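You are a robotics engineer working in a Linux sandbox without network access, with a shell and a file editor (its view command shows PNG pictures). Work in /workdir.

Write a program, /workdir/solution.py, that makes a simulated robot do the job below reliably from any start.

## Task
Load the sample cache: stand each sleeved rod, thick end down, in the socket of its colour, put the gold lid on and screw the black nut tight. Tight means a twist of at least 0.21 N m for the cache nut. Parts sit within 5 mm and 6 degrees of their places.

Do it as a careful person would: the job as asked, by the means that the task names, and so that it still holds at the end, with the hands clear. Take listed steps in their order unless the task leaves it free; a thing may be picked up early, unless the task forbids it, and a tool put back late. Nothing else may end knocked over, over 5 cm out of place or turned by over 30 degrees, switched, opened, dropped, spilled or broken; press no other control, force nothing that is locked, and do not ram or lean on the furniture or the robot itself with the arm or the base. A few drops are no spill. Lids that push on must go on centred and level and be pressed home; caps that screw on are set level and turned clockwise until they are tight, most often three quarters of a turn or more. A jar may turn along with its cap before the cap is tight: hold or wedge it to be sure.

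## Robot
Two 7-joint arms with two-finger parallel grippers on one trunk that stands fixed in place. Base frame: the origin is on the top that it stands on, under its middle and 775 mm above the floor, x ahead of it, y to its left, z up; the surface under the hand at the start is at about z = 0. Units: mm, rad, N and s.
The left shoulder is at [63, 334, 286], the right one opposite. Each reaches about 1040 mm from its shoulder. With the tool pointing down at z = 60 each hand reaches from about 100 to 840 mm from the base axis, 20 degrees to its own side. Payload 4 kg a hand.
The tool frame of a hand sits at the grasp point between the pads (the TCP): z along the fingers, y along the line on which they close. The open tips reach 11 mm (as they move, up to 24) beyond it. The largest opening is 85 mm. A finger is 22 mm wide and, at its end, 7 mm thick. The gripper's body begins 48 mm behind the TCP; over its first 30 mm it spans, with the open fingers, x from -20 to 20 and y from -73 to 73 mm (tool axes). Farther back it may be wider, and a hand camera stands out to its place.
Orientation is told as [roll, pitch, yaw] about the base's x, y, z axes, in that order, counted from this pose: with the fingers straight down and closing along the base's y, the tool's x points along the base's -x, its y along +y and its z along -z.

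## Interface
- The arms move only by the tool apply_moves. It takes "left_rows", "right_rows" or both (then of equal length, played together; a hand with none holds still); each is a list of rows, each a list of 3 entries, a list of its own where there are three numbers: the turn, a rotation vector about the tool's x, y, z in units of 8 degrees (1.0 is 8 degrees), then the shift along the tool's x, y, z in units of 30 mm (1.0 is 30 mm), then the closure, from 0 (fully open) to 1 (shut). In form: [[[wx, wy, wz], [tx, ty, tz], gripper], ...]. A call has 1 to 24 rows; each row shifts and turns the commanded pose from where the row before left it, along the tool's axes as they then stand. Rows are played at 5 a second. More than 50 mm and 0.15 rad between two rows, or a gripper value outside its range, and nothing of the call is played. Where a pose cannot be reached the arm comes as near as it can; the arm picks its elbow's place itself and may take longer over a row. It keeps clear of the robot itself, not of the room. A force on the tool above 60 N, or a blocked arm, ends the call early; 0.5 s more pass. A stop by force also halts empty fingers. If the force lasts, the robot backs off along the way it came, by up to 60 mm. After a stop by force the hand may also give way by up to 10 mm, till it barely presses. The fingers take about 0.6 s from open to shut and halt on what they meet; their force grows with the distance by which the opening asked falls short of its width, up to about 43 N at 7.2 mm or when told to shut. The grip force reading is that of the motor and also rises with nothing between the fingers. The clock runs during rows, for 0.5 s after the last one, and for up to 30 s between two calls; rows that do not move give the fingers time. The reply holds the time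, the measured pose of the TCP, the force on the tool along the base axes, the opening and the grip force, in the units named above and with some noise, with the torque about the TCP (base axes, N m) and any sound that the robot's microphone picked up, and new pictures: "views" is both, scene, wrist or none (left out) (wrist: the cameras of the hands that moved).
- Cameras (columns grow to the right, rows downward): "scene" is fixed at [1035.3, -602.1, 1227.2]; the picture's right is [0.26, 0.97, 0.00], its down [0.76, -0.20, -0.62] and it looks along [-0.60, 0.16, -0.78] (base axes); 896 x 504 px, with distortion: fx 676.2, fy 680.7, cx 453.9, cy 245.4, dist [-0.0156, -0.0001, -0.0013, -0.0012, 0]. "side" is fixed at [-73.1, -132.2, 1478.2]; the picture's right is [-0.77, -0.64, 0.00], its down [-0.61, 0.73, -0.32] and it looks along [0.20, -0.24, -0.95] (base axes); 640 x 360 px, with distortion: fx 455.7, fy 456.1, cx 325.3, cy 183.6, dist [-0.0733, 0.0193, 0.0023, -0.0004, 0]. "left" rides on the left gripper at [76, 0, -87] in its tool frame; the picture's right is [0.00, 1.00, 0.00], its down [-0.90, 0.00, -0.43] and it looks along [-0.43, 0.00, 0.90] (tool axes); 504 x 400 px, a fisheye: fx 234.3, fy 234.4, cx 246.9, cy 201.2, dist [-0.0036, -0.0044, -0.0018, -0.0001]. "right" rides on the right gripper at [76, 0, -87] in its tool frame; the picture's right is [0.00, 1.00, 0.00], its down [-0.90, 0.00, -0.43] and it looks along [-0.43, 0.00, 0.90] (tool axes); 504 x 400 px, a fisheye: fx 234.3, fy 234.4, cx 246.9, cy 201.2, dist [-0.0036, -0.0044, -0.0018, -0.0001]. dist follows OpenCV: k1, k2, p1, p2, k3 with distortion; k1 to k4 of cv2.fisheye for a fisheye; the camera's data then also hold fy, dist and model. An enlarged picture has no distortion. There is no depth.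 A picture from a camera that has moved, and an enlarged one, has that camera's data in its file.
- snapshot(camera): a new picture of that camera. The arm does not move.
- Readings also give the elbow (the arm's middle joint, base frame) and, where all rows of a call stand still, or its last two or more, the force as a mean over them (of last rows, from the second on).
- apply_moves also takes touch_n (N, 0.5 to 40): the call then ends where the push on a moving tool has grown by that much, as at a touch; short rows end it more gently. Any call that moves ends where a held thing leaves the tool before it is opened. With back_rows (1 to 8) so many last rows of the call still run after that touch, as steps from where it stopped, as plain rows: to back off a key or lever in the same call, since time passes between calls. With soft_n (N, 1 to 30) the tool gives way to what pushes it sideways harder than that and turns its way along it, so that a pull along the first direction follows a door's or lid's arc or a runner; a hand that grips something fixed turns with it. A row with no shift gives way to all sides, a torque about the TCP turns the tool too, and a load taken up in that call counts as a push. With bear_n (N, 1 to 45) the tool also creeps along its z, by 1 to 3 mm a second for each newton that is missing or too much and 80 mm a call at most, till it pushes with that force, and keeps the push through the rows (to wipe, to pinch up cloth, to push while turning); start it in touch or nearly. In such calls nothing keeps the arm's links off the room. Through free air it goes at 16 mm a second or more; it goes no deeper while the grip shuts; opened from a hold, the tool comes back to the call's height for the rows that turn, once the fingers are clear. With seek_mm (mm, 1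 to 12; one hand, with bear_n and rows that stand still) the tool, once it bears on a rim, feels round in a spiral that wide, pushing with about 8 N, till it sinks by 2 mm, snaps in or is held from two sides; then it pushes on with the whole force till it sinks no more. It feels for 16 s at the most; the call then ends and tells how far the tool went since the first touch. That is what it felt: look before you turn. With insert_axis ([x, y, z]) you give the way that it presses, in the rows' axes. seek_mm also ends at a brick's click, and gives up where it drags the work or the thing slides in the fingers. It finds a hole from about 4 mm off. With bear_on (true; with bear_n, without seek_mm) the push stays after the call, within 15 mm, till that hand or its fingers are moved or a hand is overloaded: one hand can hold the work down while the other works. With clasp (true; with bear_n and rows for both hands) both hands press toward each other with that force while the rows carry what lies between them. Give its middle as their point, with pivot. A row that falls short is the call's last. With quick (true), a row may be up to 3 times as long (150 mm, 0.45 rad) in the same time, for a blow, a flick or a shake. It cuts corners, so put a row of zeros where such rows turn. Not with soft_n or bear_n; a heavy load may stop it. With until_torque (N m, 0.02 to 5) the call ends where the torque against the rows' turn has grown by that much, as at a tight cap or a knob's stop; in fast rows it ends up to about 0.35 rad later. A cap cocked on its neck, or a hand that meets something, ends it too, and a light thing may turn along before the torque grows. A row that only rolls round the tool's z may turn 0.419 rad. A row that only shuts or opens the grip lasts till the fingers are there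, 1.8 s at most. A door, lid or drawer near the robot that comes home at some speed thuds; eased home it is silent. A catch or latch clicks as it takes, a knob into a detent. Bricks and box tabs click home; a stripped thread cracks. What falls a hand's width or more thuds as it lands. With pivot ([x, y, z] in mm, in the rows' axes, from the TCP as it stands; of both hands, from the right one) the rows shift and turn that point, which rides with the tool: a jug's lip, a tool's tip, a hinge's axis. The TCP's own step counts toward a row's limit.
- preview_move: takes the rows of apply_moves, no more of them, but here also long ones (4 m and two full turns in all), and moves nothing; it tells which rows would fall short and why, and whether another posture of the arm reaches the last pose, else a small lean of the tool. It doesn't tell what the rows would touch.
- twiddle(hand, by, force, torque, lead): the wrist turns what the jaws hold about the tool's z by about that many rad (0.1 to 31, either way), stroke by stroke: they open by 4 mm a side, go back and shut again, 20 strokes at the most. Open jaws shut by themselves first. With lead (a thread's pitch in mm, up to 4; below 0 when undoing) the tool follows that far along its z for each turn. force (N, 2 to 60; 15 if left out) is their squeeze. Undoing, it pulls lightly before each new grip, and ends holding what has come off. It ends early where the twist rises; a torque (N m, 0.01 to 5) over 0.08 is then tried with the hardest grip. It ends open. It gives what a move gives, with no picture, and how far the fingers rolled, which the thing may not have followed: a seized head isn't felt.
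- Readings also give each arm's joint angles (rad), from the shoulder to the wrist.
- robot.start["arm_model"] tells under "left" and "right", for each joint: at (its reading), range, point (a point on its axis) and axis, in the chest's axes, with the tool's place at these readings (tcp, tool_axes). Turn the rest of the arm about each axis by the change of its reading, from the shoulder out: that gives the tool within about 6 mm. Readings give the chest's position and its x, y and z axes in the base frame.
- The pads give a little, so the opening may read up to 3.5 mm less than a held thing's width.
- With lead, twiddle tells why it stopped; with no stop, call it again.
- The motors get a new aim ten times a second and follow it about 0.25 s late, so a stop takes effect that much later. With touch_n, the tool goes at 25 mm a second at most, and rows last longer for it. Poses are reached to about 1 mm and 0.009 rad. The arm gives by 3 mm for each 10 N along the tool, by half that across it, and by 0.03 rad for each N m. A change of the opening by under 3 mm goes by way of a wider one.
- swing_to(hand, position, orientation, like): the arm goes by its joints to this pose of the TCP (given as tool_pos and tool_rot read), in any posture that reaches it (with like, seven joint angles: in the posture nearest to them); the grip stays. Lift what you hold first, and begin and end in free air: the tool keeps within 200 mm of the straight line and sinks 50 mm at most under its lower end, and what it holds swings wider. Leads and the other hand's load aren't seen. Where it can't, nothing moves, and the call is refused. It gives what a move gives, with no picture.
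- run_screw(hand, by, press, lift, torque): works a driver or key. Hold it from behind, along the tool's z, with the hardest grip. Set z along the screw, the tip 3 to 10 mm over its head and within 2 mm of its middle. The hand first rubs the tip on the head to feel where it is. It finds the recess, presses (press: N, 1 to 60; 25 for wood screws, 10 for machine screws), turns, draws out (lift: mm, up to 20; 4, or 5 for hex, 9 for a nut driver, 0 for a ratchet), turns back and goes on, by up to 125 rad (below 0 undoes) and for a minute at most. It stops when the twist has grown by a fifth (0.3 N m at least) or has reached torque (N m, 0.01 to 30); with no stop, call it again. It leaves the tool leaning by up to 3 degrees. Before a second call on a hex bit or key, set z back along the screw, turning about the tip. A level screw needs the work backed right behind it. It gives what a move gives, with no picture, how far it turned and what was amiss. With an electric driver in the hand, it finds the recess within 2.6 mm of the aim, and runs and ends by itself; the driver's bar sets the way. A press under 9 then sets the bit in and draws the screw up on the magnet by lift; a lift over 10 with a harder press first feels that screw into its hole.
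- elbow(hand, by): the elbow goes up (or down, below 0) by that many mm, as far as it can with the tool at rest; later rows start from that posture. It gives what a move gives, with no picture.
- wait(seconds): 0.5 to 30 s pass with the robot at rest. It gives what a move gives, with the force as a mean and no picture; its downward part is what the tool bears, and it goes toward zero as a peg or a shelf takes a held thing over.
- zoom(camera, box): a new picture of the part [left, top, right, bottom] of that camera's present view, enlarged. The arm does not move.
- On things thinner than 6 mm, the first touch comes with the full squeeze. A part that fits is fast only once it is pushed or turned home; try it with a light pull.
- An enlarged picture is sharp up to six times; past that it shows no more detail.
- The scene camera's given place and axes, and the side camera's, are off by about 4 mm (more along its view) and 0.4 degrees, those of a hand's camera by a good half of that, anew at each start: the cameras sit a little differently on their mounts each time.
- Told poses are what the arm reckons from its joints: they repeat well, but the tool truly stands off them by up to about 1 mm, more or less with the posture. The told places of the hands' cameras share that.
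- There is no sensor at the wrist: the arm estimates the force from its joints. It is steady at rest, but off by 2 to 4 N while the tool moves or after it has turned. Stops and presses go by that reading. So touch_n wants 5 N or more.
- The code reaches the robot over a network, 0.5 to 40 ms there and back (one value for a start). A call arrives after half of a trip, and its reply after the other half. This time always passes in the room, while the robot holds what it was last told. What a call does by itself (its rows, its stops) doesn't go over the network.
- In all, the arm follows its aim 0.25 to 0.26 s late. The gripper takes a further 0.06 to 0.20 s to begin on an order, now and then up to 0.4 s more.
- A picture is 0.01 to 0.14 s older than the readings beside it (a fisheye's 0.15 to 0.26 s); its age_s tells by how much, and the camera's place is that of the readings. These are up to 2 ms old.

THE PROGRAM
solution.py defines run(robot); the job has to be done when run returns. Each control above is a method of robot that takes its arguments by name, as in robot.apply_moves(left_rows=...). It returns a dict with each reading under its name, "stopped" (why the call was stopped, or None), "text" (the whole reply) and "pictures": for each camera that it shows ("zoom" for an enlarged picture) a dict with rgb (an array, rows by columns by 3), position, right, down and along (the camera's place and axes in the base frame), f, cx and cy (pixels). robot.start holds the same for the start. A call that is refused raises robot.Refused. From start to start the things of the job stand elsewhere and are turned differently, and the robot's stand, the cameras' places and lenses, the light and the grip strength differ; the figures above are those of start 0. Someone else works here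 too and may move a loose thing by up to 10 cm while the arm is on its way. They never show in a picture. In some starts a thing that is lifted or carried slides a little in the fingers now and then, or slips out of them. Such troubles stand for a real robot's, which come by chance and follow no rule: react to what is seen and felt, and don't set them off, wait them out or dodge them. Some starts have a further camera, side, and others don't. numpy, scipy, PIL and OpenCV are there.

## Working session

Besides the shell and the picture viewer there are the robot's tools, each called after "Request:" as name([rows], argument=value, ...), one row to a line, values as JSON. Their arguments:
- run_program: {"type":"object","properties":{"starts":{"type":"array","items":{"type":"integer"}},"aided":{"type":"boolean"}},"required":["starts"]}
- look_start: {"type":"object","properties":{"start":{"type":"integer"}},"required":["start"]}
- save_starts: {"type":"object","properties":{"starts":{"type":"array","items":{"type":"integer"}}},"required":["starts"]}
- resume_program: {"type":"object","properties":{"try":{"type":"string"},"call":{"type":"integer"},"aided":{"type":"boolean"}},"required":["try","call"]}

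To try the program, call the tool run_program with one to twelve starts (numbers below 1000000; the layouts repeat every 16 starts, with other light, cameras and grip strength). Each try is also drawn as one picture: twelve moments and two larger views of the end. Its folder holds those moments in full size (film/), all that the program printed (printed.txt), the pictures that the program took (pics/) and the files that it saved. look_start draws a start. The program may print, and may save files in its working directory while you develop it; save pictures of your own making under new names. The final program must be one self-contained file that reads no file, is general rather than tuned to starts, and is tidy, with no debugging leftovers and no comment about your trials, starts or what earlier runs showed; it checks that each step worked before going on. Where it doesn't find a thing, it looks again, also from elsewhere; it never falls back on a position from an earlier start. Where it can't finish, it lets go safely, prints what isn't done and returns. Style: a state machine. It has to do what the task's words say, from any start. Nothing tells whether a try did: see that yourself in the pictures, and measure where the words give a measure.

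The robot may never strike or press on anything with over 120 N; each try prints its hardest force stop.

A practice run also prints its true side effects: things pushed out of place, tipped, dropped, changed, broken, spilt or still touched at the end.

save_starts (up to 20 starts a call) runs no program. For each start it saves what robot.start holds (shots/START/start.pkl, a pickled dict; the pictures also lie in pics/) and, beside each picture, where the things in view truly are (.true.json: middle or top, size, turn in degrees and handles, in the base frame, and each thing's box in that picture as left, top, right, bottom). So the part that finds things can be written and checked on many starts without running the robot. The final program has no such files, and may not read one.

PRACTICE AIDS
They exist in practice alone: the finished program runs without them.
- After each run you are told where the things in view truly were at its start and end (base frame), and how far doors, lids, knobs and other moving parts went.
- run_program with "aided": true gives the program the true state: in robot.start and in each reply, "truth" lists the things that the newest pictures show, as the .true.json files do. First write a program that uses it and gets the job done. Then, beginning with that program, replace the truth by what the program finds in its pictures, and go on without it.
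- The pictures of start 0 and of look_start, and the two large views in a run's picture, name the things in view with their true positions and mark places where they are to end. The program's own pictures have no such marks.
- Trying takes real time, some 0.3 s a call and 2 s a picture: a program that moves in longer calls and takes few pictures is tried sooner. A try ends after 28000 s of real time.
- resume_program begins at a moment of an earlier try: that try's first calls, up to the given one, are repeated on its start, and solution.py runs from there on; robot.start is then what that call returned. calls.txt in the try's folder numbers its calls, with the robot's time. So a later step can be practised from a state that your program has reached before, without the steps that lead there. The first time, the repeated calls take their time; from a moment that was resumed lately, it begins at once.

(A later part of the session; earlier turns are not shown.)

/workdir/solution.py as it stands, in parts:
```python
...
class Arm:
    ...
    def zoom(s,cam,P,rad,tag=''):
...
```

View /workdir/pics/z.png

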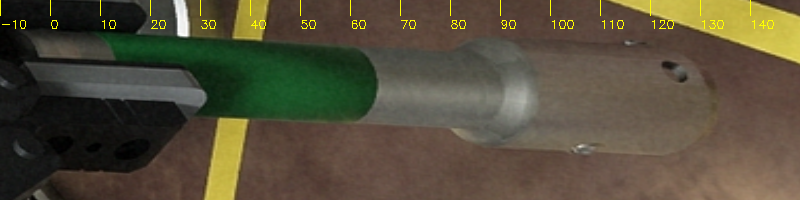

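```bash
cd /workdir; mkdir -p src; cat > src/a_head.py <<'E'
"""Load the sample cache: six sleeved rods into their sockets, the lid on, the nut tight.

The right arm does the work, guided by its hand camera. Lengths are in mm, angles in rad.
"""
from dataclasses import dataclass, field
from enum import Enum, auto

import cv2
import numpy as np
from scipy.ndimage import gaussian_filter1d, maximum_filter
from scipy.optimize import least_squares, linear_sum_assignment
from scipy.spatial.transform import Rotation

# The parts. Heights are counted from a part's own foot; a ring is (height, radius).
COLOURS = ("red", "yellow", "green", "blue", "white", "black")
HUES = {"red": 0.0, "yellow": 47.0, "green": 135.0, "blue": 220.0}
ROD_LENGTH = 144.0
ROD_RADIUS = 8.25
ROD_FACE_RADIUS = 7.45
BUTT_RADIUS = 11.2
BUTT_LENGTH = 42.0
SLEEVE_FROM, SLEEVE_TO = 80.0, 132.0
RACK_FLOOR = 8.0
SOCKET_CIRCLE = 40.0
SOCKET_FLOOR = 18.0
SOCKET_TOP = 52.0
SOCKET_BORE, SOCKET_MOUTH, SOCKET_RADIUS = 11.7, 13.2, 15.7
PLATE_RADIUS = 63.5
STUD_TOP = 195.0
STUD_FACE_RADIUS = 3.1
THREAD_PITCH = 1.25
LID_SEAT = 155.0
NUT_SEAT = 182.0
LID_RINGS = ((27.0, 4.7), (27.0, 12.8), (12.0, 56.25))
NUT_RINGS = ((17.0, 4.25), (17.0, 15.05))

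# The robot.
UP = np.array([0.0, 0.0, 1.0])
FINGERS_DOWN = np.diag([-1.0, 1.0, -1.0])
CAMERA_PLACE = np.array([75.6, 0.0, -87.2])
CAMERA_AXES = np.array([[0, 1, 0], [-0.90259, 0, -0.43051], [-0.43051, 0, 0.90259]]).T
ROW_SHIFT, ROW_TURN, ROWS_PER_CALL = 30.0, np.radians(8), 24
FULL_OPENING = 85.0
TRAVEL_HEIGHT = 350.0


def unit(v):
    return v / np.maximum(np.linalg.norm(v, axis=-1, keepdims=True), 1e-9)


def level(angle):
    """Horizontal unit vector(s) at this angle from the base's x."""
    return np.stack([np.cos(angle), np.sin(angle), np.zeros_like(angle)], axis=-1)


def at_height(point, z):
    return np.array([point[0], point[1], z], dtype=float)


def turn(vector):
    return Rotation.from_rotvec(vector).as_matrix()


def wrap(angle):
    return (angle + np.pi) % (2 * np.pi) - np.pi


def pointing_down(yaw):
    return turn(UP * yaw) @ FINGERS_DOWN


def yaw_of(axes):
    return np.arctan2(-axes[0, 1], axes[1, 1])


E
cat > src/b_vision.py <<'E'
# ---------------------------------------------------------------- pictures

class View:
    """An undistorted picture with the pose of its camera."""

    def __init__(self, picture, position, axes):
        self.picture = picture
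        self.rgb = picture["rgb"].astype(np.float32)
        self.f = picture["f"]
        self.middle = np.array([picture["cx"], picture["cy"]])
        self.position = position
        self.axes = axes

    def project(self, points):
        local = (points - self.position) @ self.axes
        return self.middle + self.f * local[..., :2] / np.maximum(local[..., 2:], 1e-3)

    def sample(self, points):
        """Colours at these points of the room, NaN outside the picture."""
        return pick(self.rgb, self.project(points), np.nan)

    def plan(self, centre, cells, cell):
        """The picture laid on the level plane through centre: columns along x, rows along y."""
        steps = np.arange(-cells, cells + 1) * cell
        x, y = np.meshgrid(steps, steps)
        return self.sample(centre + np.stack([x, y, 0 * x], axis=-1))


class HandView(View):
    """A picture of the hand camera; mount is its shift and turn from the nominal place."""

    def __init__(self, picture, tool_position, mount):
        told = np.array([picture["right"], picture["down"], picture["along"]]).T
        self.tool_position = tool_position
        self.tool_axes = Rotation.from_matrix(told @ CAMERA_AXES.T).as_matrix()
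        super().__init__(picture, None, None)
        self.set_mount(mount)

    def set_mount(self, mount):
        self.position = self.tool_position + self.tool_axes @ (CAMERA_PLACE + mount[:3])
        self.axes = self.tool_axes @ turn(mount[3:]) @ CAMERA_AXES


def pick(image, pixels, outside):
    """Interpolated values of an image at an array of pixel positions."""
    flat = pixels.reshape(-1, 2).astype(np.float32)
    count = len(flat)
    grid = np.pad(flat, ((0, -count % 256), (0, 0))).reshape(-1, 256, 2)
    values = cv2.remap(image, grid, None, cv2.INTER_LINEAR, borderValue=(outside,) * 4)
    return values.reshape(-1, image.shape[2])[:count].reshape(pixels.shape[:-1] + (-1,))


def edge_field(image, blur=1.2, grain=2.0):
    """Edge direction as (cos, sin) of the doubled angle, of length near 1 on any clear edge."""
    smooth = cv2.GaussianBlur(image, (0, 0), blur)
    gx, gy = cv2.Sobel(smooth, -1, 1, 0) / 8, cv2.Sobel(smooth, -1, 0, 1) / 8
    power = (gx * gx + gy * gy).sum(axis=2) + grain ** 2
    doubled = np.dstack([(gx * gx - gy * gy).sum(axis=2), (2 * gx * gy).sum(axis=2)])
    return np.nan_to_num(doubled / power[..., None])


def ring_map(view, centre, cells, cell, rings):
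    """How well level rings about each place of a grid lie on edges (up to 1)."""
    total = 0.0
    for height, radius in rings:
        margin = int(radius / cell) + 3
        edges = edge_field(view.plan(centre + UP * height, cells + margin, cell))
        x, y = np.meshgrid(*[np.arange(-margin, margin + 1)] * 2)
        band = np.exp(-0.5 * ((np.hypot(x, y) - radius / cell) / 0.8) ** 2)
        angle = 2 * np.arctan2(y, x)
        kernel = np.dstack([band * np.cos(angle), band * np.sin(angle)]) / band.sum()
        total = total + cv2.matchTemplate(edges, kernel.astype(np.float32), cv2.TM_CCORR)
    return total / len(rings)


def peaks(scores, centre, cell, least, apart):
    """Local maxima of a map about centre as (score, place), best first."""
    crest = (scores == maximum_filter(scores, int(2 * apart / cell) + 1)) & (scores >= least)
    cells = len(scores) // 2
    found = [(float(scores[i, j]), centre + cell * np.array([j - cells, i - cells, 0.0]))
             for i, j in np.argwhere(crest)]
    return sorted(found, key=lambda peak: -peak[0])


def fit_circle(view, centre, radius, spans=(0.9, 0.5)):
    """Pull a level circle onto the nearest edge: (centre, radius, share of it that was seen)."""
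    spokes = level(np.linspace(0, 2 * np.pi, 120, endpoint=False))
    centre, share = np.array(centre, dtype=float), 0.0
    for span in spans:
        points = centre + spokes[:, None] * (radius + np.linspace(-span, span, 41))[:, None]
        slope = gaussian_filter1d(view.sample(points), 3.0, axis=1, order=1)
        strength = np.linalg.norm(slope, axis=2)
        best = np.nan_to_num(strength).argmax(axis=1)
        inside = np.isfinite(strength).all(axis=1) & (best > 5) & (best < 35)
        edge = points[np.arange(len(spokes)), best][inside, :2]
        if len(edge) < 20:
            return centre, radius, 0.0
        fit = least_squares(lambda c, edge=edge: np.linalg.norm(edge - c[:2], axis=1) - c[2],
                            [*centre[:2], radius], loss="cauchy", f_scale=span / 8)
        centre[:2], radius = fit.x[:2], fit.x[2]
        share = np.sum(np.abs(fit.fun) < 0.2) / len(spokes)
    return centre, radius, share


def find_rings(view, foot, reach, rings, cell):
    """Best place within reach of foot for a part with these rings: (score, foot)."""
    return peaks(ring_map(view, foot, int(reach / cell), cell, rings), foot, cell, -1, reach)[0]


def wall_colour(view, foot, axis, radius, low, high, inner=False):
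    """Median colour of the part of a cylinder's wall that faces the camera, or None."""
    sight = view.position - foot
    facing = unit(sight - axis * (sight @ axis)) * (-1 if inner else 1)
    angles = np.linspace(-0.9, 0.9, 9)[:, None]
    rim = radius * (np.cos(angles) * facing + np.sin(angles) * np.cross(axis, facing))
    colours = view.sample(foot + rim + np.linspace(low, high, 9)[:, None, None] * axis)
    colours = colours[np.isfinite(colours[..., 0])]
    return np.median(colours, axis=0) if len(colours) > 30 else None


def colour_misfit(rgb, ambient):
    """How unlike each of COLOURS this colour is, given the picture's usual brightness."""
    hue, _, value = cv2.cvtColor(np.float32([[rgb]]), cv2.COLOR_RGB2HSV)[0, 0]
    saturation = np.ptp(rgb) / (value + 15)
    light = np.log((np.mean(rgb) + 3) / ambient)
    pale, vivid = max(0.0, 0.5 - saturation) / 0.15, max(0.0, saturation - 0.17) / 0.15
    misfit = {name: abs(wrap(np.radians(hue - own))) / 0.6 + pale for name, own in HUES.items()}
    misfit["white"] = vivid + max(0.0, -light) / 0.4
    misfit["black"] = vivid + max(0.0, light + 0.8) / 0.4
    return np.array([misfit[name] for name in COLOURS])


def ambient(view):
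    return float(np.median(view.rgb[::4, ::4]))


# ---------------------------------------------------------------- the cache

@dataclass
class Cache:
    foot: np.ndarray
    yaw: float
    colours: list = field(default_factory=list)

    def mouths(self):
        return self.foot + SOCKET_CIRCLE * level(self.yaw + np.arange(6) * np.pi / 3) \
            + UP * SOCKET_TOP

    def mouth(self, colour):
        return self.mouths()[self.colours.index(colour)]


def find_cache(view, centre, reach, cell):
    """Best place for the plate with its six sockets: (score, cache)."""
    cells, margin = int(reach / cell), int(SOCKET_CIRCLE / cell) + 1
    rims = ring_map(view, centre, cells + margin, cell,
                    ((SOCKET_TOP, SOCKET_RADIUS), (SOCKET_TOP, SOCKET_BORE + 0.5)))
    plate = ring_map(view, centre, cells, cell, ((SOCKET_FLOOR, PLATE_RADIUS),))
    size, options = len(plate), []
    for yaw in np.radians(np.arange(0, 60, 1.5)):
        shifts = np.rint(Cache(np.zeros(3), yaw).mouths()[:, :2] / cell).astype(int) + margin
        scores = (plate + sum(rims[y:y + size, x:x + size] for x, y in shifts)) / 7
        _, score, _, (j, i) = cv2.minMaxLoc(scores)
        options.append((score, Cache(centre + cell * np.array([j - cells, i - cells, 0]), yaw)))
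    return max(options, key=lambda option: option[0])


def seen_mouths(view, cache):
    """Exact middles of the sockets whose rims show, by socket number."""
    seen = {}
    for number, mouth in enumerate(cache.mouths()):
        fits = [(fit_circle(view, mouth, r), r) for r in (SOCKET_MOUTH, SOCKET_RADIUS)]
        good = [centre for (centre, radius, share), r in fits
                if share > 0.4 and abs(radius - r) < 0.4]
        if good:
            seen[number] = np.mean(good, axis=0)
    return seen


def numbered_like(cache, earlier):
    """The same cache, its sockets numbered as they were before."""
    return Cache(cache.foot, earlier.yaw + wrap(6 * (cache.yaw - earlier.yaw)) / 6,
                 earlier.colours)


def calibrate(sightings, cache):
    """Solve for the camera's mount and the cache's pose from (view, feature, pixel) triples.

    Features 0 to 5 are the sockets' mouths, 6 is the tip of the stud.
    """
    views = {id(view): view for view, _, _ in sightings}.values()

    def errors(x):
        trial = Cache(at_height(x[6:8], 0), x[8])
        features = np.vstack([trial.mouths(), trial.foot + UP * STUD_TOP])
        for view in views:
            view.set_mount(x[:6])
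        misses = [(view.project(features[k]) - pixel)
                  * np.linalg.norm(features[k] - view.position) / view.f
                  for view, k, pixel in sightings]
        return np.concatenate([*misses, 0.03 * x[:3], 15 * x[3:6]])

    fit = least_squares(errors, [0] * 6 + [*cache.foot[:2], cache.yaw],
                        loss="soft_l1", f_scale=0.2, x_scale="jac")
    misfit = np.median(np.abs(errors(fit.x)))
    return fit.x[:6], Cache(at_height(fit.x[6:8], 0), fit.x[8]), misfit


def socket_colours(views, cache):
    """The colour of each socket, judged by its outer wall as seen from several sides."""
    table = []
    for mouth in cache.mouths():
        misfits = []
        for view in views:
            slant = np.linalg.norm(unit(view.position - mouth)[:2])
            for radius, inner in ((SOCKET_RADIUS, False), (SOCKET_BORE, True)):
                rgb = wall_colour(view, mouth, UP, radius, -20, -5, inner)
                if rgb is not None and slant > 0.15:
                    misfits.append(colour_misfit(rgb, ambient(view)))
        table.append(np.median(misfits, axis=0))
    print(np.round(table, 1).tolist())
    return [COLOURS[k] for k in linear_sum_assignment(np.array(table))[1]]


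E
cat > src/c_hand.py <<'E'
# ---------------------------------------------------------------- the arm

class Blocked(Exception):
    """A move through what should be free air was stopped or fell short."""


class Hand:
    """One arm with its gripper and camera."""

    def __init__(self, robot, side):
        self.robot, self.side = robot, side
        self.reply = robot.start
        self.lens = robot.start["pictures"][side]
        model = robot.start["arm_model"][side]
        self.shoulder = np.add(robot.start["chest position"], model["point"][0])
        self.wrist_sense = -np.sign(np.dot(model["axis"][6], model["tool_axes"][2]))
        self.mount = np.zeros(6)
        self.closure = 0.0
        self.aim = (self.position, self.axes)

    def reading(self, name):
        return np.array(self.reply[f"{self.side}_{name}"], dtype=float)

    @property
    def position(self):
        return self.reading("tool_pos")

    @property
    def axes(self):
        return Rotation.from_euler("xyz", self.reading("tool_rot")).as_matrix() @ FINGERS_DOWN

    @property
    def opening(self):
        return float(self.reading("grip_width"))

    def bearing(self, point):
        return np.arctan2(point[1] - self.shoulder[1], point[0] - self.shoulder[0])

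    def easy_yaw(self, point):
        """The yaw that has the wrist in the middle of its range there."""
        return self.bearing(point) + np.pi

    def twist(self, point, axes):
        """How far the wrist is from the middle of its range in this pose."""
        return wrap(yaw_of(axes) - self.easy_yaw(point))

    def take(self, reply, trust=0.5):
        """Keep a reply, and draw the reckoned commanded pose toward the measured one."""
        self.reply = reply
        trust = 1.0 if reply["stopped"] else trust
        position, axes = self.aim
        slip = Rotation.from_matrix(axes.T @ self.axes).as_rotvec()
        self.aim = (position + trust * (self.position - position), axes @ turn(trust * slip))
        return reply["stopped"]

    def play(self, poses, **options):
        """Play one row for each pose; gives the reason if the arm was stopped."""
        for first in range(0, len(poses), ROWS_PER_CALL):
            rows = []
            for position, axes in poses[first:first + ROWS_PER_CALL]:
                before, frame = self.aim
                spin = Rotation.from_matrix(frame.T @ axes).as_rotvec() / ROW_TURN
                shift = frame.T @ (position - before) / ROW_SHIFT
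                rows.append([spin.tolist(), shift.tolist(), self.closure])
                self.aim = (position, axes)
            reply = self.robot.apply_moves(**{f"{self.side}_rows": rows}, **options)
            if self.take(reply, 0.5 if first + ROWS_PER_CALL >= len(poses) else 0.0):
                return reply["stopped"]
        return None

    def line(self, start, end, step):
        """Poses along a straight line, turning the way round that the wrist allows."""
        (p0, axes0), (p1, axes1) = start, end
        yaw = yaw_of(axes0)
        sweep = self.twist(*end) - self.twist(*start) + wrap(self.bearing(p1) - self.bearing(p0))
        lean = Rotation.from_matrix((turn(UP * sweep) @ axes0).T @ axes1).as_rotvec()
        count = int(max(np.linalg.norm(p1 - p0) / step,
                        (abs(sweep) + np.linalg.norm(lean)) / 0.14)) + 1
        return [(p0 + s * (p1 - p0), turn(UP * s * sweep) @ axes0 @ turn(s * lean))
                for s in np.arange(1, count + 1) / count]

    def move(self, *waypoints, step=40.0, rest=3):
        """Go through (position, axes) waypoints in free air and come to rest."""
        poses = []
        for waypoint in waypoints:
            poses += self.line(poses[-1] if poses else self.aim, waypoint, step)
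        stopped = self.play(poses + poses[-1:] * rest)
        if stopped or np.linalg.norm(self.position - poses[-1][0]) > 8:
            raise Blocked(stopped or "the arm fell short of its aim")

    def travel(self, position, axes, height):
        """Go to a pose by way of this height."""
        here, frame = self.aim
        route = [(at_height(here, height), frame)] if here[2] < height - 3 else []
        if position[2] < height - 3:
            route.append((at_height(position, height), axes))
        self.move(*route, (position, axes))

    def settle(self, position, axes, lever=0.0):
        """Trim the pose till the point that lies lever beyond the TCP is where it should be."""
        for _ in range(3):
            miss = position + lever * axes[:, 2] - self.position - lever * self.axes[:, 2]
            if np.linalg.norm(miss[:2]) < 0.5:
                break
            self.move((self.aim[0] + 0.8 * miss, self.aim[1]), rest=2)

    def lower(self, height, force=7.0, step=4.0):
        """Go straight down to a height or a touch; tells whether it touched."""
        end = self.aim[0] - UP * (self.position[2] - height)
        return bool(self.play(self.line(self.aim, (end, self.aim[1]), step), touch_n=force))

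    def rise(self, height, step=40.0):
        self.move((at_height(self.aim[0], height), self.aim[1]), step=step)

    def grip(self, opening):
        self.set_opening(opening)
        self.play([self.aim])

    def set_opening(self, opening):
        """The opening that the fingers take during the next rows."""
        self.closure = 1.0 - opening / FULL_OPENING

    def camera_over(self, point, yaw, height, offset=0.0):
        """The pose at this height with the camera offset beyond the point's vertical."""
        axes = pointing_down(yaw)
        return at_height(point, height) + axes[:, 0] * (offset - CAMERA_PLACE[0]), axes

    def look(self, points, margin):
        """An enlarged picture of these points and margin around them."""
        corners = np.atleast_2d(points)[:, None] + margin * level(np.arange(12) * np.pi / 6)
        local = ((corners.reshape(-1, 3) - self.position) @ self.axes - CAMERA_PLACE) @ CAMERA_AXES
        off_axis = np.arctan2(np.linalg.norm(local[:, :2], axis=1), local[:, 2])
        pixels = [self.lens["cx"], self.lens["cy"]] \
            + self.lens["f"] * off_axis[:, None] * unit(local[:, :2])
        size = np.array(self.lens["rgb"].shape[1::-1])
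        low = np.clip(pixels.min(axis=0), 0, size - 24)
        high = np.clip(pixels.max(axis=0), low + 24, size)
        reply = self.robot.zoom(camera=self.side, box=[int(v) for v in (*low, *high)])
        return HandView(reply["pictures"]["zoom"], self.position, self.mount)


E
cat > dev/job1.py <<'E'
def run_job(robot):
    left=Hand(robot,'left'); h=Hand(robot,'right')
    sw=turn(UP*(0.1-left.bearing(left.position)))
    left.travel(at_height(left.shoulder+sw@(left.position-left.shoulder),360),sw@left.axes,360)
    spot=np.array([120.,-680,0])
    h.travel(*h.camera_over(spot,h.easy_yaw(spot)-np.pi/2,350),350)
    v=h.look(spot,220); tag('survey')
    s,cache=find_cache(v,spot,250,1.0); print('cache',s,cache)
    lids=peaks(ring_map(v,spot,280,1.,LID_RINGS),spot,1.,.3,20); print(lids[:3])
    nuts=peaks(ring_map(v,spot,280,1.,NUT_RINGS),spot,1.,.3,20); print(nuts[:4])
    lid=lids[0][1]; nut=[p for s,p in nuts if np.linalg.norm(p-lid)>60 and np.linalg.norm(p-cache.foot)>70][0]
    sights=[];views=[]
    for tw,off,z in [(-np.pi/2,0,235),(-np.pi/2,110,260),(np.pi/2,110,260),(np.pi/2,0,235)]:
        h.move(h.camera_over(cache.foot,h.easy_yaw(cache.foot)+tw,z,off))
        v=h.look(cache.foot+UP*45,70); tag('cal'); views.append(v)
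        s,c=find_cache(v,cache.foot,12,.5); c=numbered_like(c,cache); m=seen_mouths(v,c)
        sights+=[(v,k,v.project(p)) for k,p in m.items()]
        v=h.look(cache.foot+UP*STUD_TOP,22); tag('stud')
        s2,p=find_rings(v,c.foot,6,((STUD_TOP,STUD_FACE_RADIUS),),.2); p,r,sh=fit_circle(v,p+UP*STUD_TOP,STUD_FACE_RADIUS,(.6,.4))
        print(round(s,2),c,len(m),round(s2,2),p,r,sh)
        if sh>.5: sights.append((v,6,v.project(p)))
    h.mount,cache,mis=calibrate(sights,cache); print(h.mount,cache,mis)
    cache.colours=socket_colours(views,cache); print(cache.colours)
    spot=np.array([440.,-300,RACK_FLOOR]); maps=[];views=[]
    for off in (110,-10):
        h.travel(*h.camera_over(spot,h.easy_yaw(spot),380,off),350)
        v=h.look(spot+UP*130,200); views.append(v); tag('rack')
        maps.append(ring_map(v,spot,300,.8,((ROD_LENGTH,7.8),)))
    rods={}
    for s,p in peaks(np.minimum(*maps),spot,.8,.2,15)[:9]:
        cs=[wall_colour(v,p,UP,ROD_RADIUS,90,115) for v in views]
        k=np.argmax([np.linalg.norm((v.position-p)[:2]) for v in views])
        mf=colour_misfit(cs[k],ambient(views[k])); c=COLOURS[mf.argmin()]
        print(round(s,2),p,cs,ambient(views[k]),mf,c); rods.setdefault(c,p)
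    for c in sorted(rods,key=lambda c:np.linalg.norm(rods[c]-cache.foot)):
      try:
        p=rods[c]; mouth=cache.mouth(c); out=mouth-cache.foot
        yaw=np.arctan2(out[1],out[0]); tw=wrap(2*(yaw-h.easy_yaw(mouth)))/2; yaw=h.easy_yaw(mouth)+tw
        R=pointing_down(h.easy_yaw(p)+tw); top=p+UP*ROD_LENGTH
        h.set_opening(40)
        h.travel(top+UP*40,R,240)
        v=h.look([top,top-UP*70],22); tag('hover '+c)
        s,p=find_rings(v,p,10,((ROD_LENGTH,7.5),),.25); top,r,sh=fit_circle(v,p+UP*ROD_LENGTH,7.5,(.5,.35))
        rgb=wall_colour(v,p,UP,ROD_RADIUS,90,115)
        print(c,round(s,2),top,round(r,2),round(sh,2),rgb,ambient(v),colour_misfit(rgb,ambient(v)))
        h.move((top+UP*28,R),rest=2); h.settle(top+UP*28,R)
        t=h.lower(top[2]-6,step=5)
        h.grip(0); print('  grip',t,h.opening,h.axes.T@(top-h.position))
        loc=h.axes.T@(top-h.position); loc[1]=0; ax=h.axes.T@UP; ax[1]=0
        v=h.look([h.position+UP*15,h.position-UP*150],20); tag('gripped '+c)
        R=pointing_down(yaw); foot=loc-ax*ROD_LENGTH
        h.travel(at_height(mouth,350),R,350)
        v=h.look([h.position+UP*15,h.position-UP*150],20); tag('held '+c)
        goal=mouth+UP*8-R@foot
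        h.move((goal,R)); h.settle(goal,R,138)
        v=h.look(cache.foot+UP*45,70); tag('above '+c)
        s,cc=find_cache(v,cache.foot,12,.5); print('  cache',round(s,2),cc,len(seen_mouths(v,cc)))
        t=h.lower(goal[2]-46); print('  in',t,(h.position+h.axes@foot)-mouth)
        h.grip(26); h.rise(235)
        v=h.look([cache.foot+UP*45,cache.foot+UP*162],60); tag('placed '+c)
      except Blocked as e:
        print('BLOCKED',e,h.position,h.opening); trouble(robot,h); h.grip(40); h.rise(350)
    for nm,p,rings,gz,seat in (('lid',lid,LID_RINGS,37,LID_SEAT),('nut',nut,NUT_RINGS,26,NUT_SEAT)):
      try:
        h.set_opening(52); yaw=h.easy_yaw(cache.foot); R=pointing_down(yaw)
        h.travel(*h.camera_over(p,yaw,240,40),240)
        v=h.look(p,130); tag('over '+nm); s,p=find_rings(v,p,100,rings,.6); print(nm,s,p)
        h.move((p+UP*(gz+30),R))
        v=h.look(p+UP*15,rings[-1][1]+10); tag('hover '+nm); s,p=find_rings(v,p,6,rings,.25)
        fits=[fit_circle(v,p+UP*z,r) for z,r in rings]; print(nm,s,p,fits); p=at_height(fits[0][0],0)
        h.settle(p+UP*(gz+30),R); t=h.lower(gz); h.grip(0)
        foot=h.axes.T@(p-h.position); print('  grip',t,h.opening,foot); foot[1]=0
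        v=h.look(h.position-UP*15,rings[-1][1]+10); tag('gripped '+nm)
        h.travel(*h.camera_over(cache.foot,yaw,260),260)
        v=h.look(h.position-UP*15,rings[-1][1]+10); tag('held '+nm)
        v=h.look(cache.foot+UP*STUD_TOP,22); tag('stud')
        s2,p=find_rings(v,cache.foot,6,((STUD_TOP,STUD_FACE_RADIUS),),.2); p,r,sh=fit_circle(v,p+UP*STUD_TOP,STUD_FACE_RADIUS,(.6,.4)); print('stud',s2,p,r,sh)
        goal=p+UP*5-R@foot
        h.travel(goal,R,260); h.settle(goal,R)
        t=h.lower(seat+gz-3,step=3); print('  on',t,h.position+h.axes@foot)
        if nm=='lid':
            h.grip(50); h.rise(240); v=h.look(cache.foot+UP*175,65); tag('placed lid')
        elif SCREW:
            for i in range(6):
                r=robot.twiddle(hand='right',by=25,force=15,torque=0.33,lead=1.25); h.take(r,1); print(r['time_s'],r['fingers rolled'],r['stopped'],h.position)
                if r['stopped']: break
            h.set_opening(50); h.rise(250); v=h.look(cache.foot+UP*195,30); tag('placed nut')
      except Blocked as e:
        print('BLOCKED',e,h.position,h.opening); trouble(robot,h); h.grip(40); h.rise(350)
SCREW=False
import pickle
LOG=[]; ROB=[]
def trouble(robot,h):
    robot.wait(seconds=3); r=robot.snapshot(camera='scene'); print([(t['name'],t['centre'],t['tilt']) for t in r.get('truth',[]) if 'rod' in t['name'] or 'cache' in t['name']])
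_look=Hand.look
def look(self,*a):
    v=_look(self,*a); LOG.append(dict(pic=v.picture,pos=v.tool_position,mount=self.mount.copy(),truth=ROB[0].truth,t=self.reply['time_s'])); return v
Hand.look=look
def tag(t): LOG[-1]['tag']=t
class Spy:
    def __init__(s,r): s.r=r; s.start=r.start; s.Refused=r.Refused; s.truth=None; s.f=open('trace.txt','w'); s.n=0
    def __getattr__(s,n):
        def call(**k):
            r=getattr(s.r,n)(**k); s.truth=r.get('truth'); s.n+=1
            if 'right_tool_pos' in r:
                print(s.n,n,{a:(len(b) if 'rows' in a else b) for a,b in k.items()},r['time_s'],r['right_tool_pos'],r['right_tool_rot'],'F',r['right_contact_force'],'T',r['right_torque'],'w',r['right_grip_width'],r['right_grip_force'],'q',r['right_joint angles'],' / '.join(l for l in r['text'].split('\n') if not l.startswith(('left_','right_','chest','time_s','right j'))),file=s.f,flush=True)
            return r
        return call
def run(robot):
    np.set_printoptions(precision=2,suppress=True,linewidth=200)
    ROB.append(Spy(robot))
    try: run_job(ROB[0])
    finally: pickle.dump(LOG,open('log.pkl','wb')); print(' '*3000)
E
cat src/a_head.py src/b_vision.py src/c_hand.py dev/job1.py > solution.py
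```

```text
(no output)
```

Request:
run_program(starts=[5], aided=true)

```text
start 5: the program ran to its end; ended at 210 s after 147 calls; force stops 0; side effects: cache nut is still touched; picture: runs/008_start5/film.png
truly, at the start (base frame, mm): sleeved rod middle [478.0, -210.0, 80.0], turned 156.0 degrees; sleeved rod middle [474.0, -270.0, 80.0], turned -154.0 degrees; sleeved rod middle [483.0, -151.0, 80.0], turned 106.0 degrees; sleeved rod middle [418.0, -206.0, 80.0], turned -44.0 degrees; sleeved rod middle [470.0, -330.0, 80.0], turned -104.0 degrees; sleeved rod middle [410.0, -326.0, 80.0], turned 56.0 degrees; cache lid middle [33.0, -724.0, 14.0], turned -89.0 degrees; cache nut middle [148.0, -682.0, 9.0], turned -89.0 degrees; soil tamper middle [240.0, -120.0, 68.0], turned -90.0 degrees; bench scale tare button middle [424.0, -685.0, 19.0], slid to -0.0 (shut 0.0, open 2.0); weighing cup middle [480.0, -460.0, 40.0], turned -90.0 degrees; bench scale middle [510.0, -630.0, 9.0], turned -90.0 degrees; soil cup middle [620.0, -450.0, 48.0], turned -90.0 degrees; rod rack middle [446.0, -238.0, 21.0], turned -94.0 degrees; jar lid middle [758.0, -465.0, 89.0], turned -78.0 degrees; gravel cup middle [760.0, -580.0, 45.0], turned -90.0 degrees
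truly, at the end (base frame, mm): sleeved rod middle [85.0, -585.0, 90.0], turned 56.0 degrees; sleeved rod middle [120.0, -565.0, 90.0], turned 122.0 degrees; sleeved rod middle [120.0, -525.0, 90.0], turned 10.0 degrees; sleeved rod middle [85.0, -505.0, 90.0], turned -145.0 degrees; sleeved rod middle [50.0, -525.0, 90.0], turned 164.0 degrees; sleeved rod middle [51.0, -565.0, 90.0], turned -37.0 degrees; cache lid middle [85.0, -545.0, 169.0], turned -89.0 degrees; cache nut middle [85.0, -545.0, 198.0], turned -89.0 degrees; sample cache middle [85.0, -545.0, 98.0], turned -90.0 degrees; bench scale tare button middle [424.0, -685.0, 19.0], slid to -0.0 (shut 0.0, open 2.0); tote lid middle [901.0, 292.0, 123.0], turned -84.0 degrees; tote lid middle [902.0, 297.0, 110.0], turned -84.0 degrees; weighing cup middle [480.0, -460.0, 40.0], turned -90.0 degrees
truly, parts that move: bench scale tare button slides from 0 (shut) to 2 (open) mm: -0 at the start, -0 to -0 on the way, -0 at the end
```

```bash
cd /workdir; cut -c1-300 runs/008_start5/printed.txt | grep -v '^ *$'
```

```text
cache 0.8398634791374207 Cache(foot=array([  83., -547.,    0.]), yaw=np.float64(0.5235987755982988), colours=[])
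[(0.723322331905365, array([  29., -727.,    0.])), (0.6678414344787598, array([ 145., -685.,    0.])), (0.5741012096405029, array([ 118., -522.,    0.]))]
[(0.9894727468490601, array([ 145., -685.,    0.])), (0.8236428499221802, array([ 118., -559.,    0.])), (0.7924501299858093, array([  82., -580.,    0.])), (0.7519130706787109, array([ 118., -518.,    0.]))]
0.93 Cache(foot=array([  82.5, -547. ,    0. ]), yaw=np.float64(0.5235987755982988), colours=[]) 6 0.99 [  82.39 -546.15  195.  ] 3.074822732844759 1.0
0.86 Cache(foot=array([  83.5, -547.5,    0. ]), yaw=np.float64(0.5235987755982988), colours=[]) 6 0.84 [  84.49 -546.79  195.  ] 3.029282409046713 0.95
0.87 Cache(foot=array([  88. , -542.5,    0. ]), yaw=np.float64(0.5235987755982988), colours=[]) 6 0.77 [  86.06 -543.4   195.  ] 3.02925301395451 0.9916666666666667
0.93 Cache(foot=array([  88.5, -543. ,    0. ]), yaw=np.float64(0.5235987755982988), colours=[]) 6 0.99 [  88.07 -543.76  195.  ] 3.077929511510336 1.0
[-2.74  0.19  2.9  -0.01 -0.   -0.  ] Cache(foot=array([  85.38, -545.02,    0.  ]), yaw=np.float64(0.5235923534747379), colours=[]) 0.08565690263559426
[[5.3, 3.9, 1.7, 3.9, 3.7, 0.8], [1.0, 2.1, 4.7, 5.1, 4.0, 1.3], [5.8, 4.4, 3.8, 6.3, 0.6, 1.4], [5.2, 6.1, 3.5, 1.1, 4.2, 1.2], [2.1, 1.0, 3.4, 5.8, 4.4, 1.8], [7.1, 5.7, 3.3, 4.9, 4.3, 0.0]]
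['green', 'red', 'white', 'blue', 'yellow', 'black']
0.88 [ 483.2 -149.6    8. ] [array([42.45, 96.55, 49.42], dtype=float32), array([43.25, 94.31, 46.34], dtype=float32)] 109.0 [3.82 2.45 0.55 3.02 3.3  2.66] green
0.78 [ 475.2 -269.6    8. ] [array([70.89, 70.64, 58.37], dtype=float32), array([100.53, 102.66,  84.5 ], dtype=float32)] 112.0 [4.07 2.71 4.58 7.05 1.19 0.81] black
0.77 [ 419.2 -205.6    8. ] [array([113.36,  49.24,  37.79], dtype=float32), array([149.34,  78.46,  61.57], dtype=float32)] 112.0 [0.26 1.1  3.66 4.34 3.97 3.61] red
0.64 [ 478.4 -209.6    8. ] [array([167.91, 148.48,  42.7 ], dtype=float32), array([181.17, 165.22,  61.02], dtype=float32)] 112.0 [1.47 0.11 2.45 4.93 3.43 5.66] yellow
0.6 [ 470.4 -331.2    8. ] [array([185.78, 190.78, 177.09], dtype=float32), array([178.67, 185.05, 166.25], dtype=float32)] 112.0 [5.27 3.91 4.43 6.91 0.   3.29] white
0.44 [ 410.4 -326.4    8. ] [array([ 61.74,  80.31, 118.84], dtype=float32), array([140.78, 152.43, 155.87], dtype=float32)] 112.0 [4.55 5.54 2.98 0.5  2.26 3.16] blue
0.38 [ 420.  -224.8    8. ] [array([211.21, 221.2 , 202.62], dtype=float32), array([83.69, 89.47, 73.59], dtype=float32)] 112.0 [5.49 4.13 4.05 6.53 0.   3.63] white
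0.36 [ 583.2 -419.2    8. ] [array([102.23,  87.79,  68.72], dtype=float32), array([94.22, 82.28, 61.61], dtype=float32)] 109.0 [2.45 1.6  4.16 6.52 1.56 2.16] white
0.36 [ 396.  -527.2    8. ] [array([163.66, 143.59, 122.86], dtype=float32), array([144.52, 124.99, 108.79], dtype=float32)] 112.0 [2.7  2.29 4.85 6.77 0.39 3.06] white
blue 0.74 [ 410.03 -325.85  152.  ] 7.6 0.82 [ 59.51  79.5  119.  ] 114.0 [4.45 5.4  2.84 0.38 2.45 3.21]
  grip False 15.9 [ 0.26 -0.09 -6.2 ]
  cache 0.62 Cache(foot=array([  84.88, -545.02,    0.  ]), yaw=np.float64(0.5235987755982988), colours=[]) 6
  in True [  0.63  -0.13 -33.7 ]
white 0.98 [ 470.2  -330.12  152.  ] 7.62 1.0 [160.54 166.12 154.75] 152.0 [5.52 4.15 4.24 6.71 0.   2.18]
  grip False 15.9 [ 0.27 -0.13 -5.7 ]
  cache 0.77 Cache(foot=array([  85.88, -545.02,    0.  ]), yaw=np.float64(0.5235987755982988), colours=[]) 6
  in True [ -0.34  -0.19 -33.7 ]
red 0.84 [ 418.51 -205.99  152.  ] 7.58 0.99 [120.95  52.28  40.32] 120.0 [0.26 1.11 3.67 4.33 4.02 3.62]
  grip False 15.9 [-0.16 -0.16 -5.7 ]
  cache 0.72 Cache(foot=array([  85.38, -545.02,    0.  ]), yaw=np.float64(0.5235987755982988), colours=[]) 6
  in True [  0.21  -0.03 -34.  ]
black 0.96 [ 474.44 -270.29  152.  ] 7.62 0.94 [33.16 34.22 29.03] 180.0 [4.73 3.37 4.45 6.93 4.08 0.  ]
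  grip False 15.5 [-0.75  0.47 -6.1 ]
  cache 0.52 Cache(foot=array([  85.38, -545.02,    0.  ]), yaw=np.float64(0.5235987755982988), colours=[]) 6
  in True [  0.26   0.24 -34.  ]
yellow 0.77 [ 478.35 -210.62  152.  ] 7.69 0.86 [163.65 144.69  33.91] 188.0 [1.49 0.12 2.44 4.91 4.89 4.52]
  grip False 15.9 [-0.32 -0.82 -6.4 ]
  cache 0.38 Cache(foot=array([  85.88, -545.52,    0.  ]), yaw=np.float64(0.5235987755982988), colours=[]) 6
  in True [ -0.08  -0.61 -34.1 ]
green 0.67 [ 482.32 -150.48  152.  ] 7.59 0.87 [43.56 89.25 47.1 ] 83.0 [4.04 2.67 0.71 3.18 2.48 3.1 ]
  grip False 15.9 [ 0.26 -0.07 -6.2 ]
  cache 0.52 Cache(foot=array([  84.88, -544.52,    0.  ]), yaw=np.float64(0.5235987755982988), colours=[]) 6
  in True [ -0.46  -0.29 -34.  ]
lid 0.9213204979896545 [  33.8 -724.6    0. ]
lid 0.7362111210823059 [  33.55 -724.35    0.  ] [(array([  33.2 , -724.48,   27.  ]), np.float64(4.5941288036997525), np.float64(0.9166666666666666)), (array([  33.07, -724.09,   27.  ]), np.float64(12.56073701126543), np.float64(0.7083333333333334)), (array([  33.08, -724.11,   12.  ]), np.float64
  grip False 25.5 [ 0.31 -0.05 37.4 ]
stud 0.9762120246887207 [  85.17 -544.52  195.  ] 3.002264199862173 1.0
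  on True [  85.55 -544.98  154.6 ]
nut 0.9753812551498413 [ 148.  -681.4    0. ]
nut 0.8482425212860107 [ 147.75 -681.65    0.  ] [(array([ 147.82, -681.77,   17.  ]), np.float64(4.362593094492074), np.float64(1.0)), (array([ 147.82, -681.77,   17.  ]), np.float64(15.009734687687802), np.float64(0.925))]
  grip False 31.4 [ 0.04  0.27 25.9 ]
stud 0.9924697875976562 [  85.27 -544.84  195.  ] 2.9955180016037803 1.0
  on True [  85.26 -544.73  189.5 ]
```

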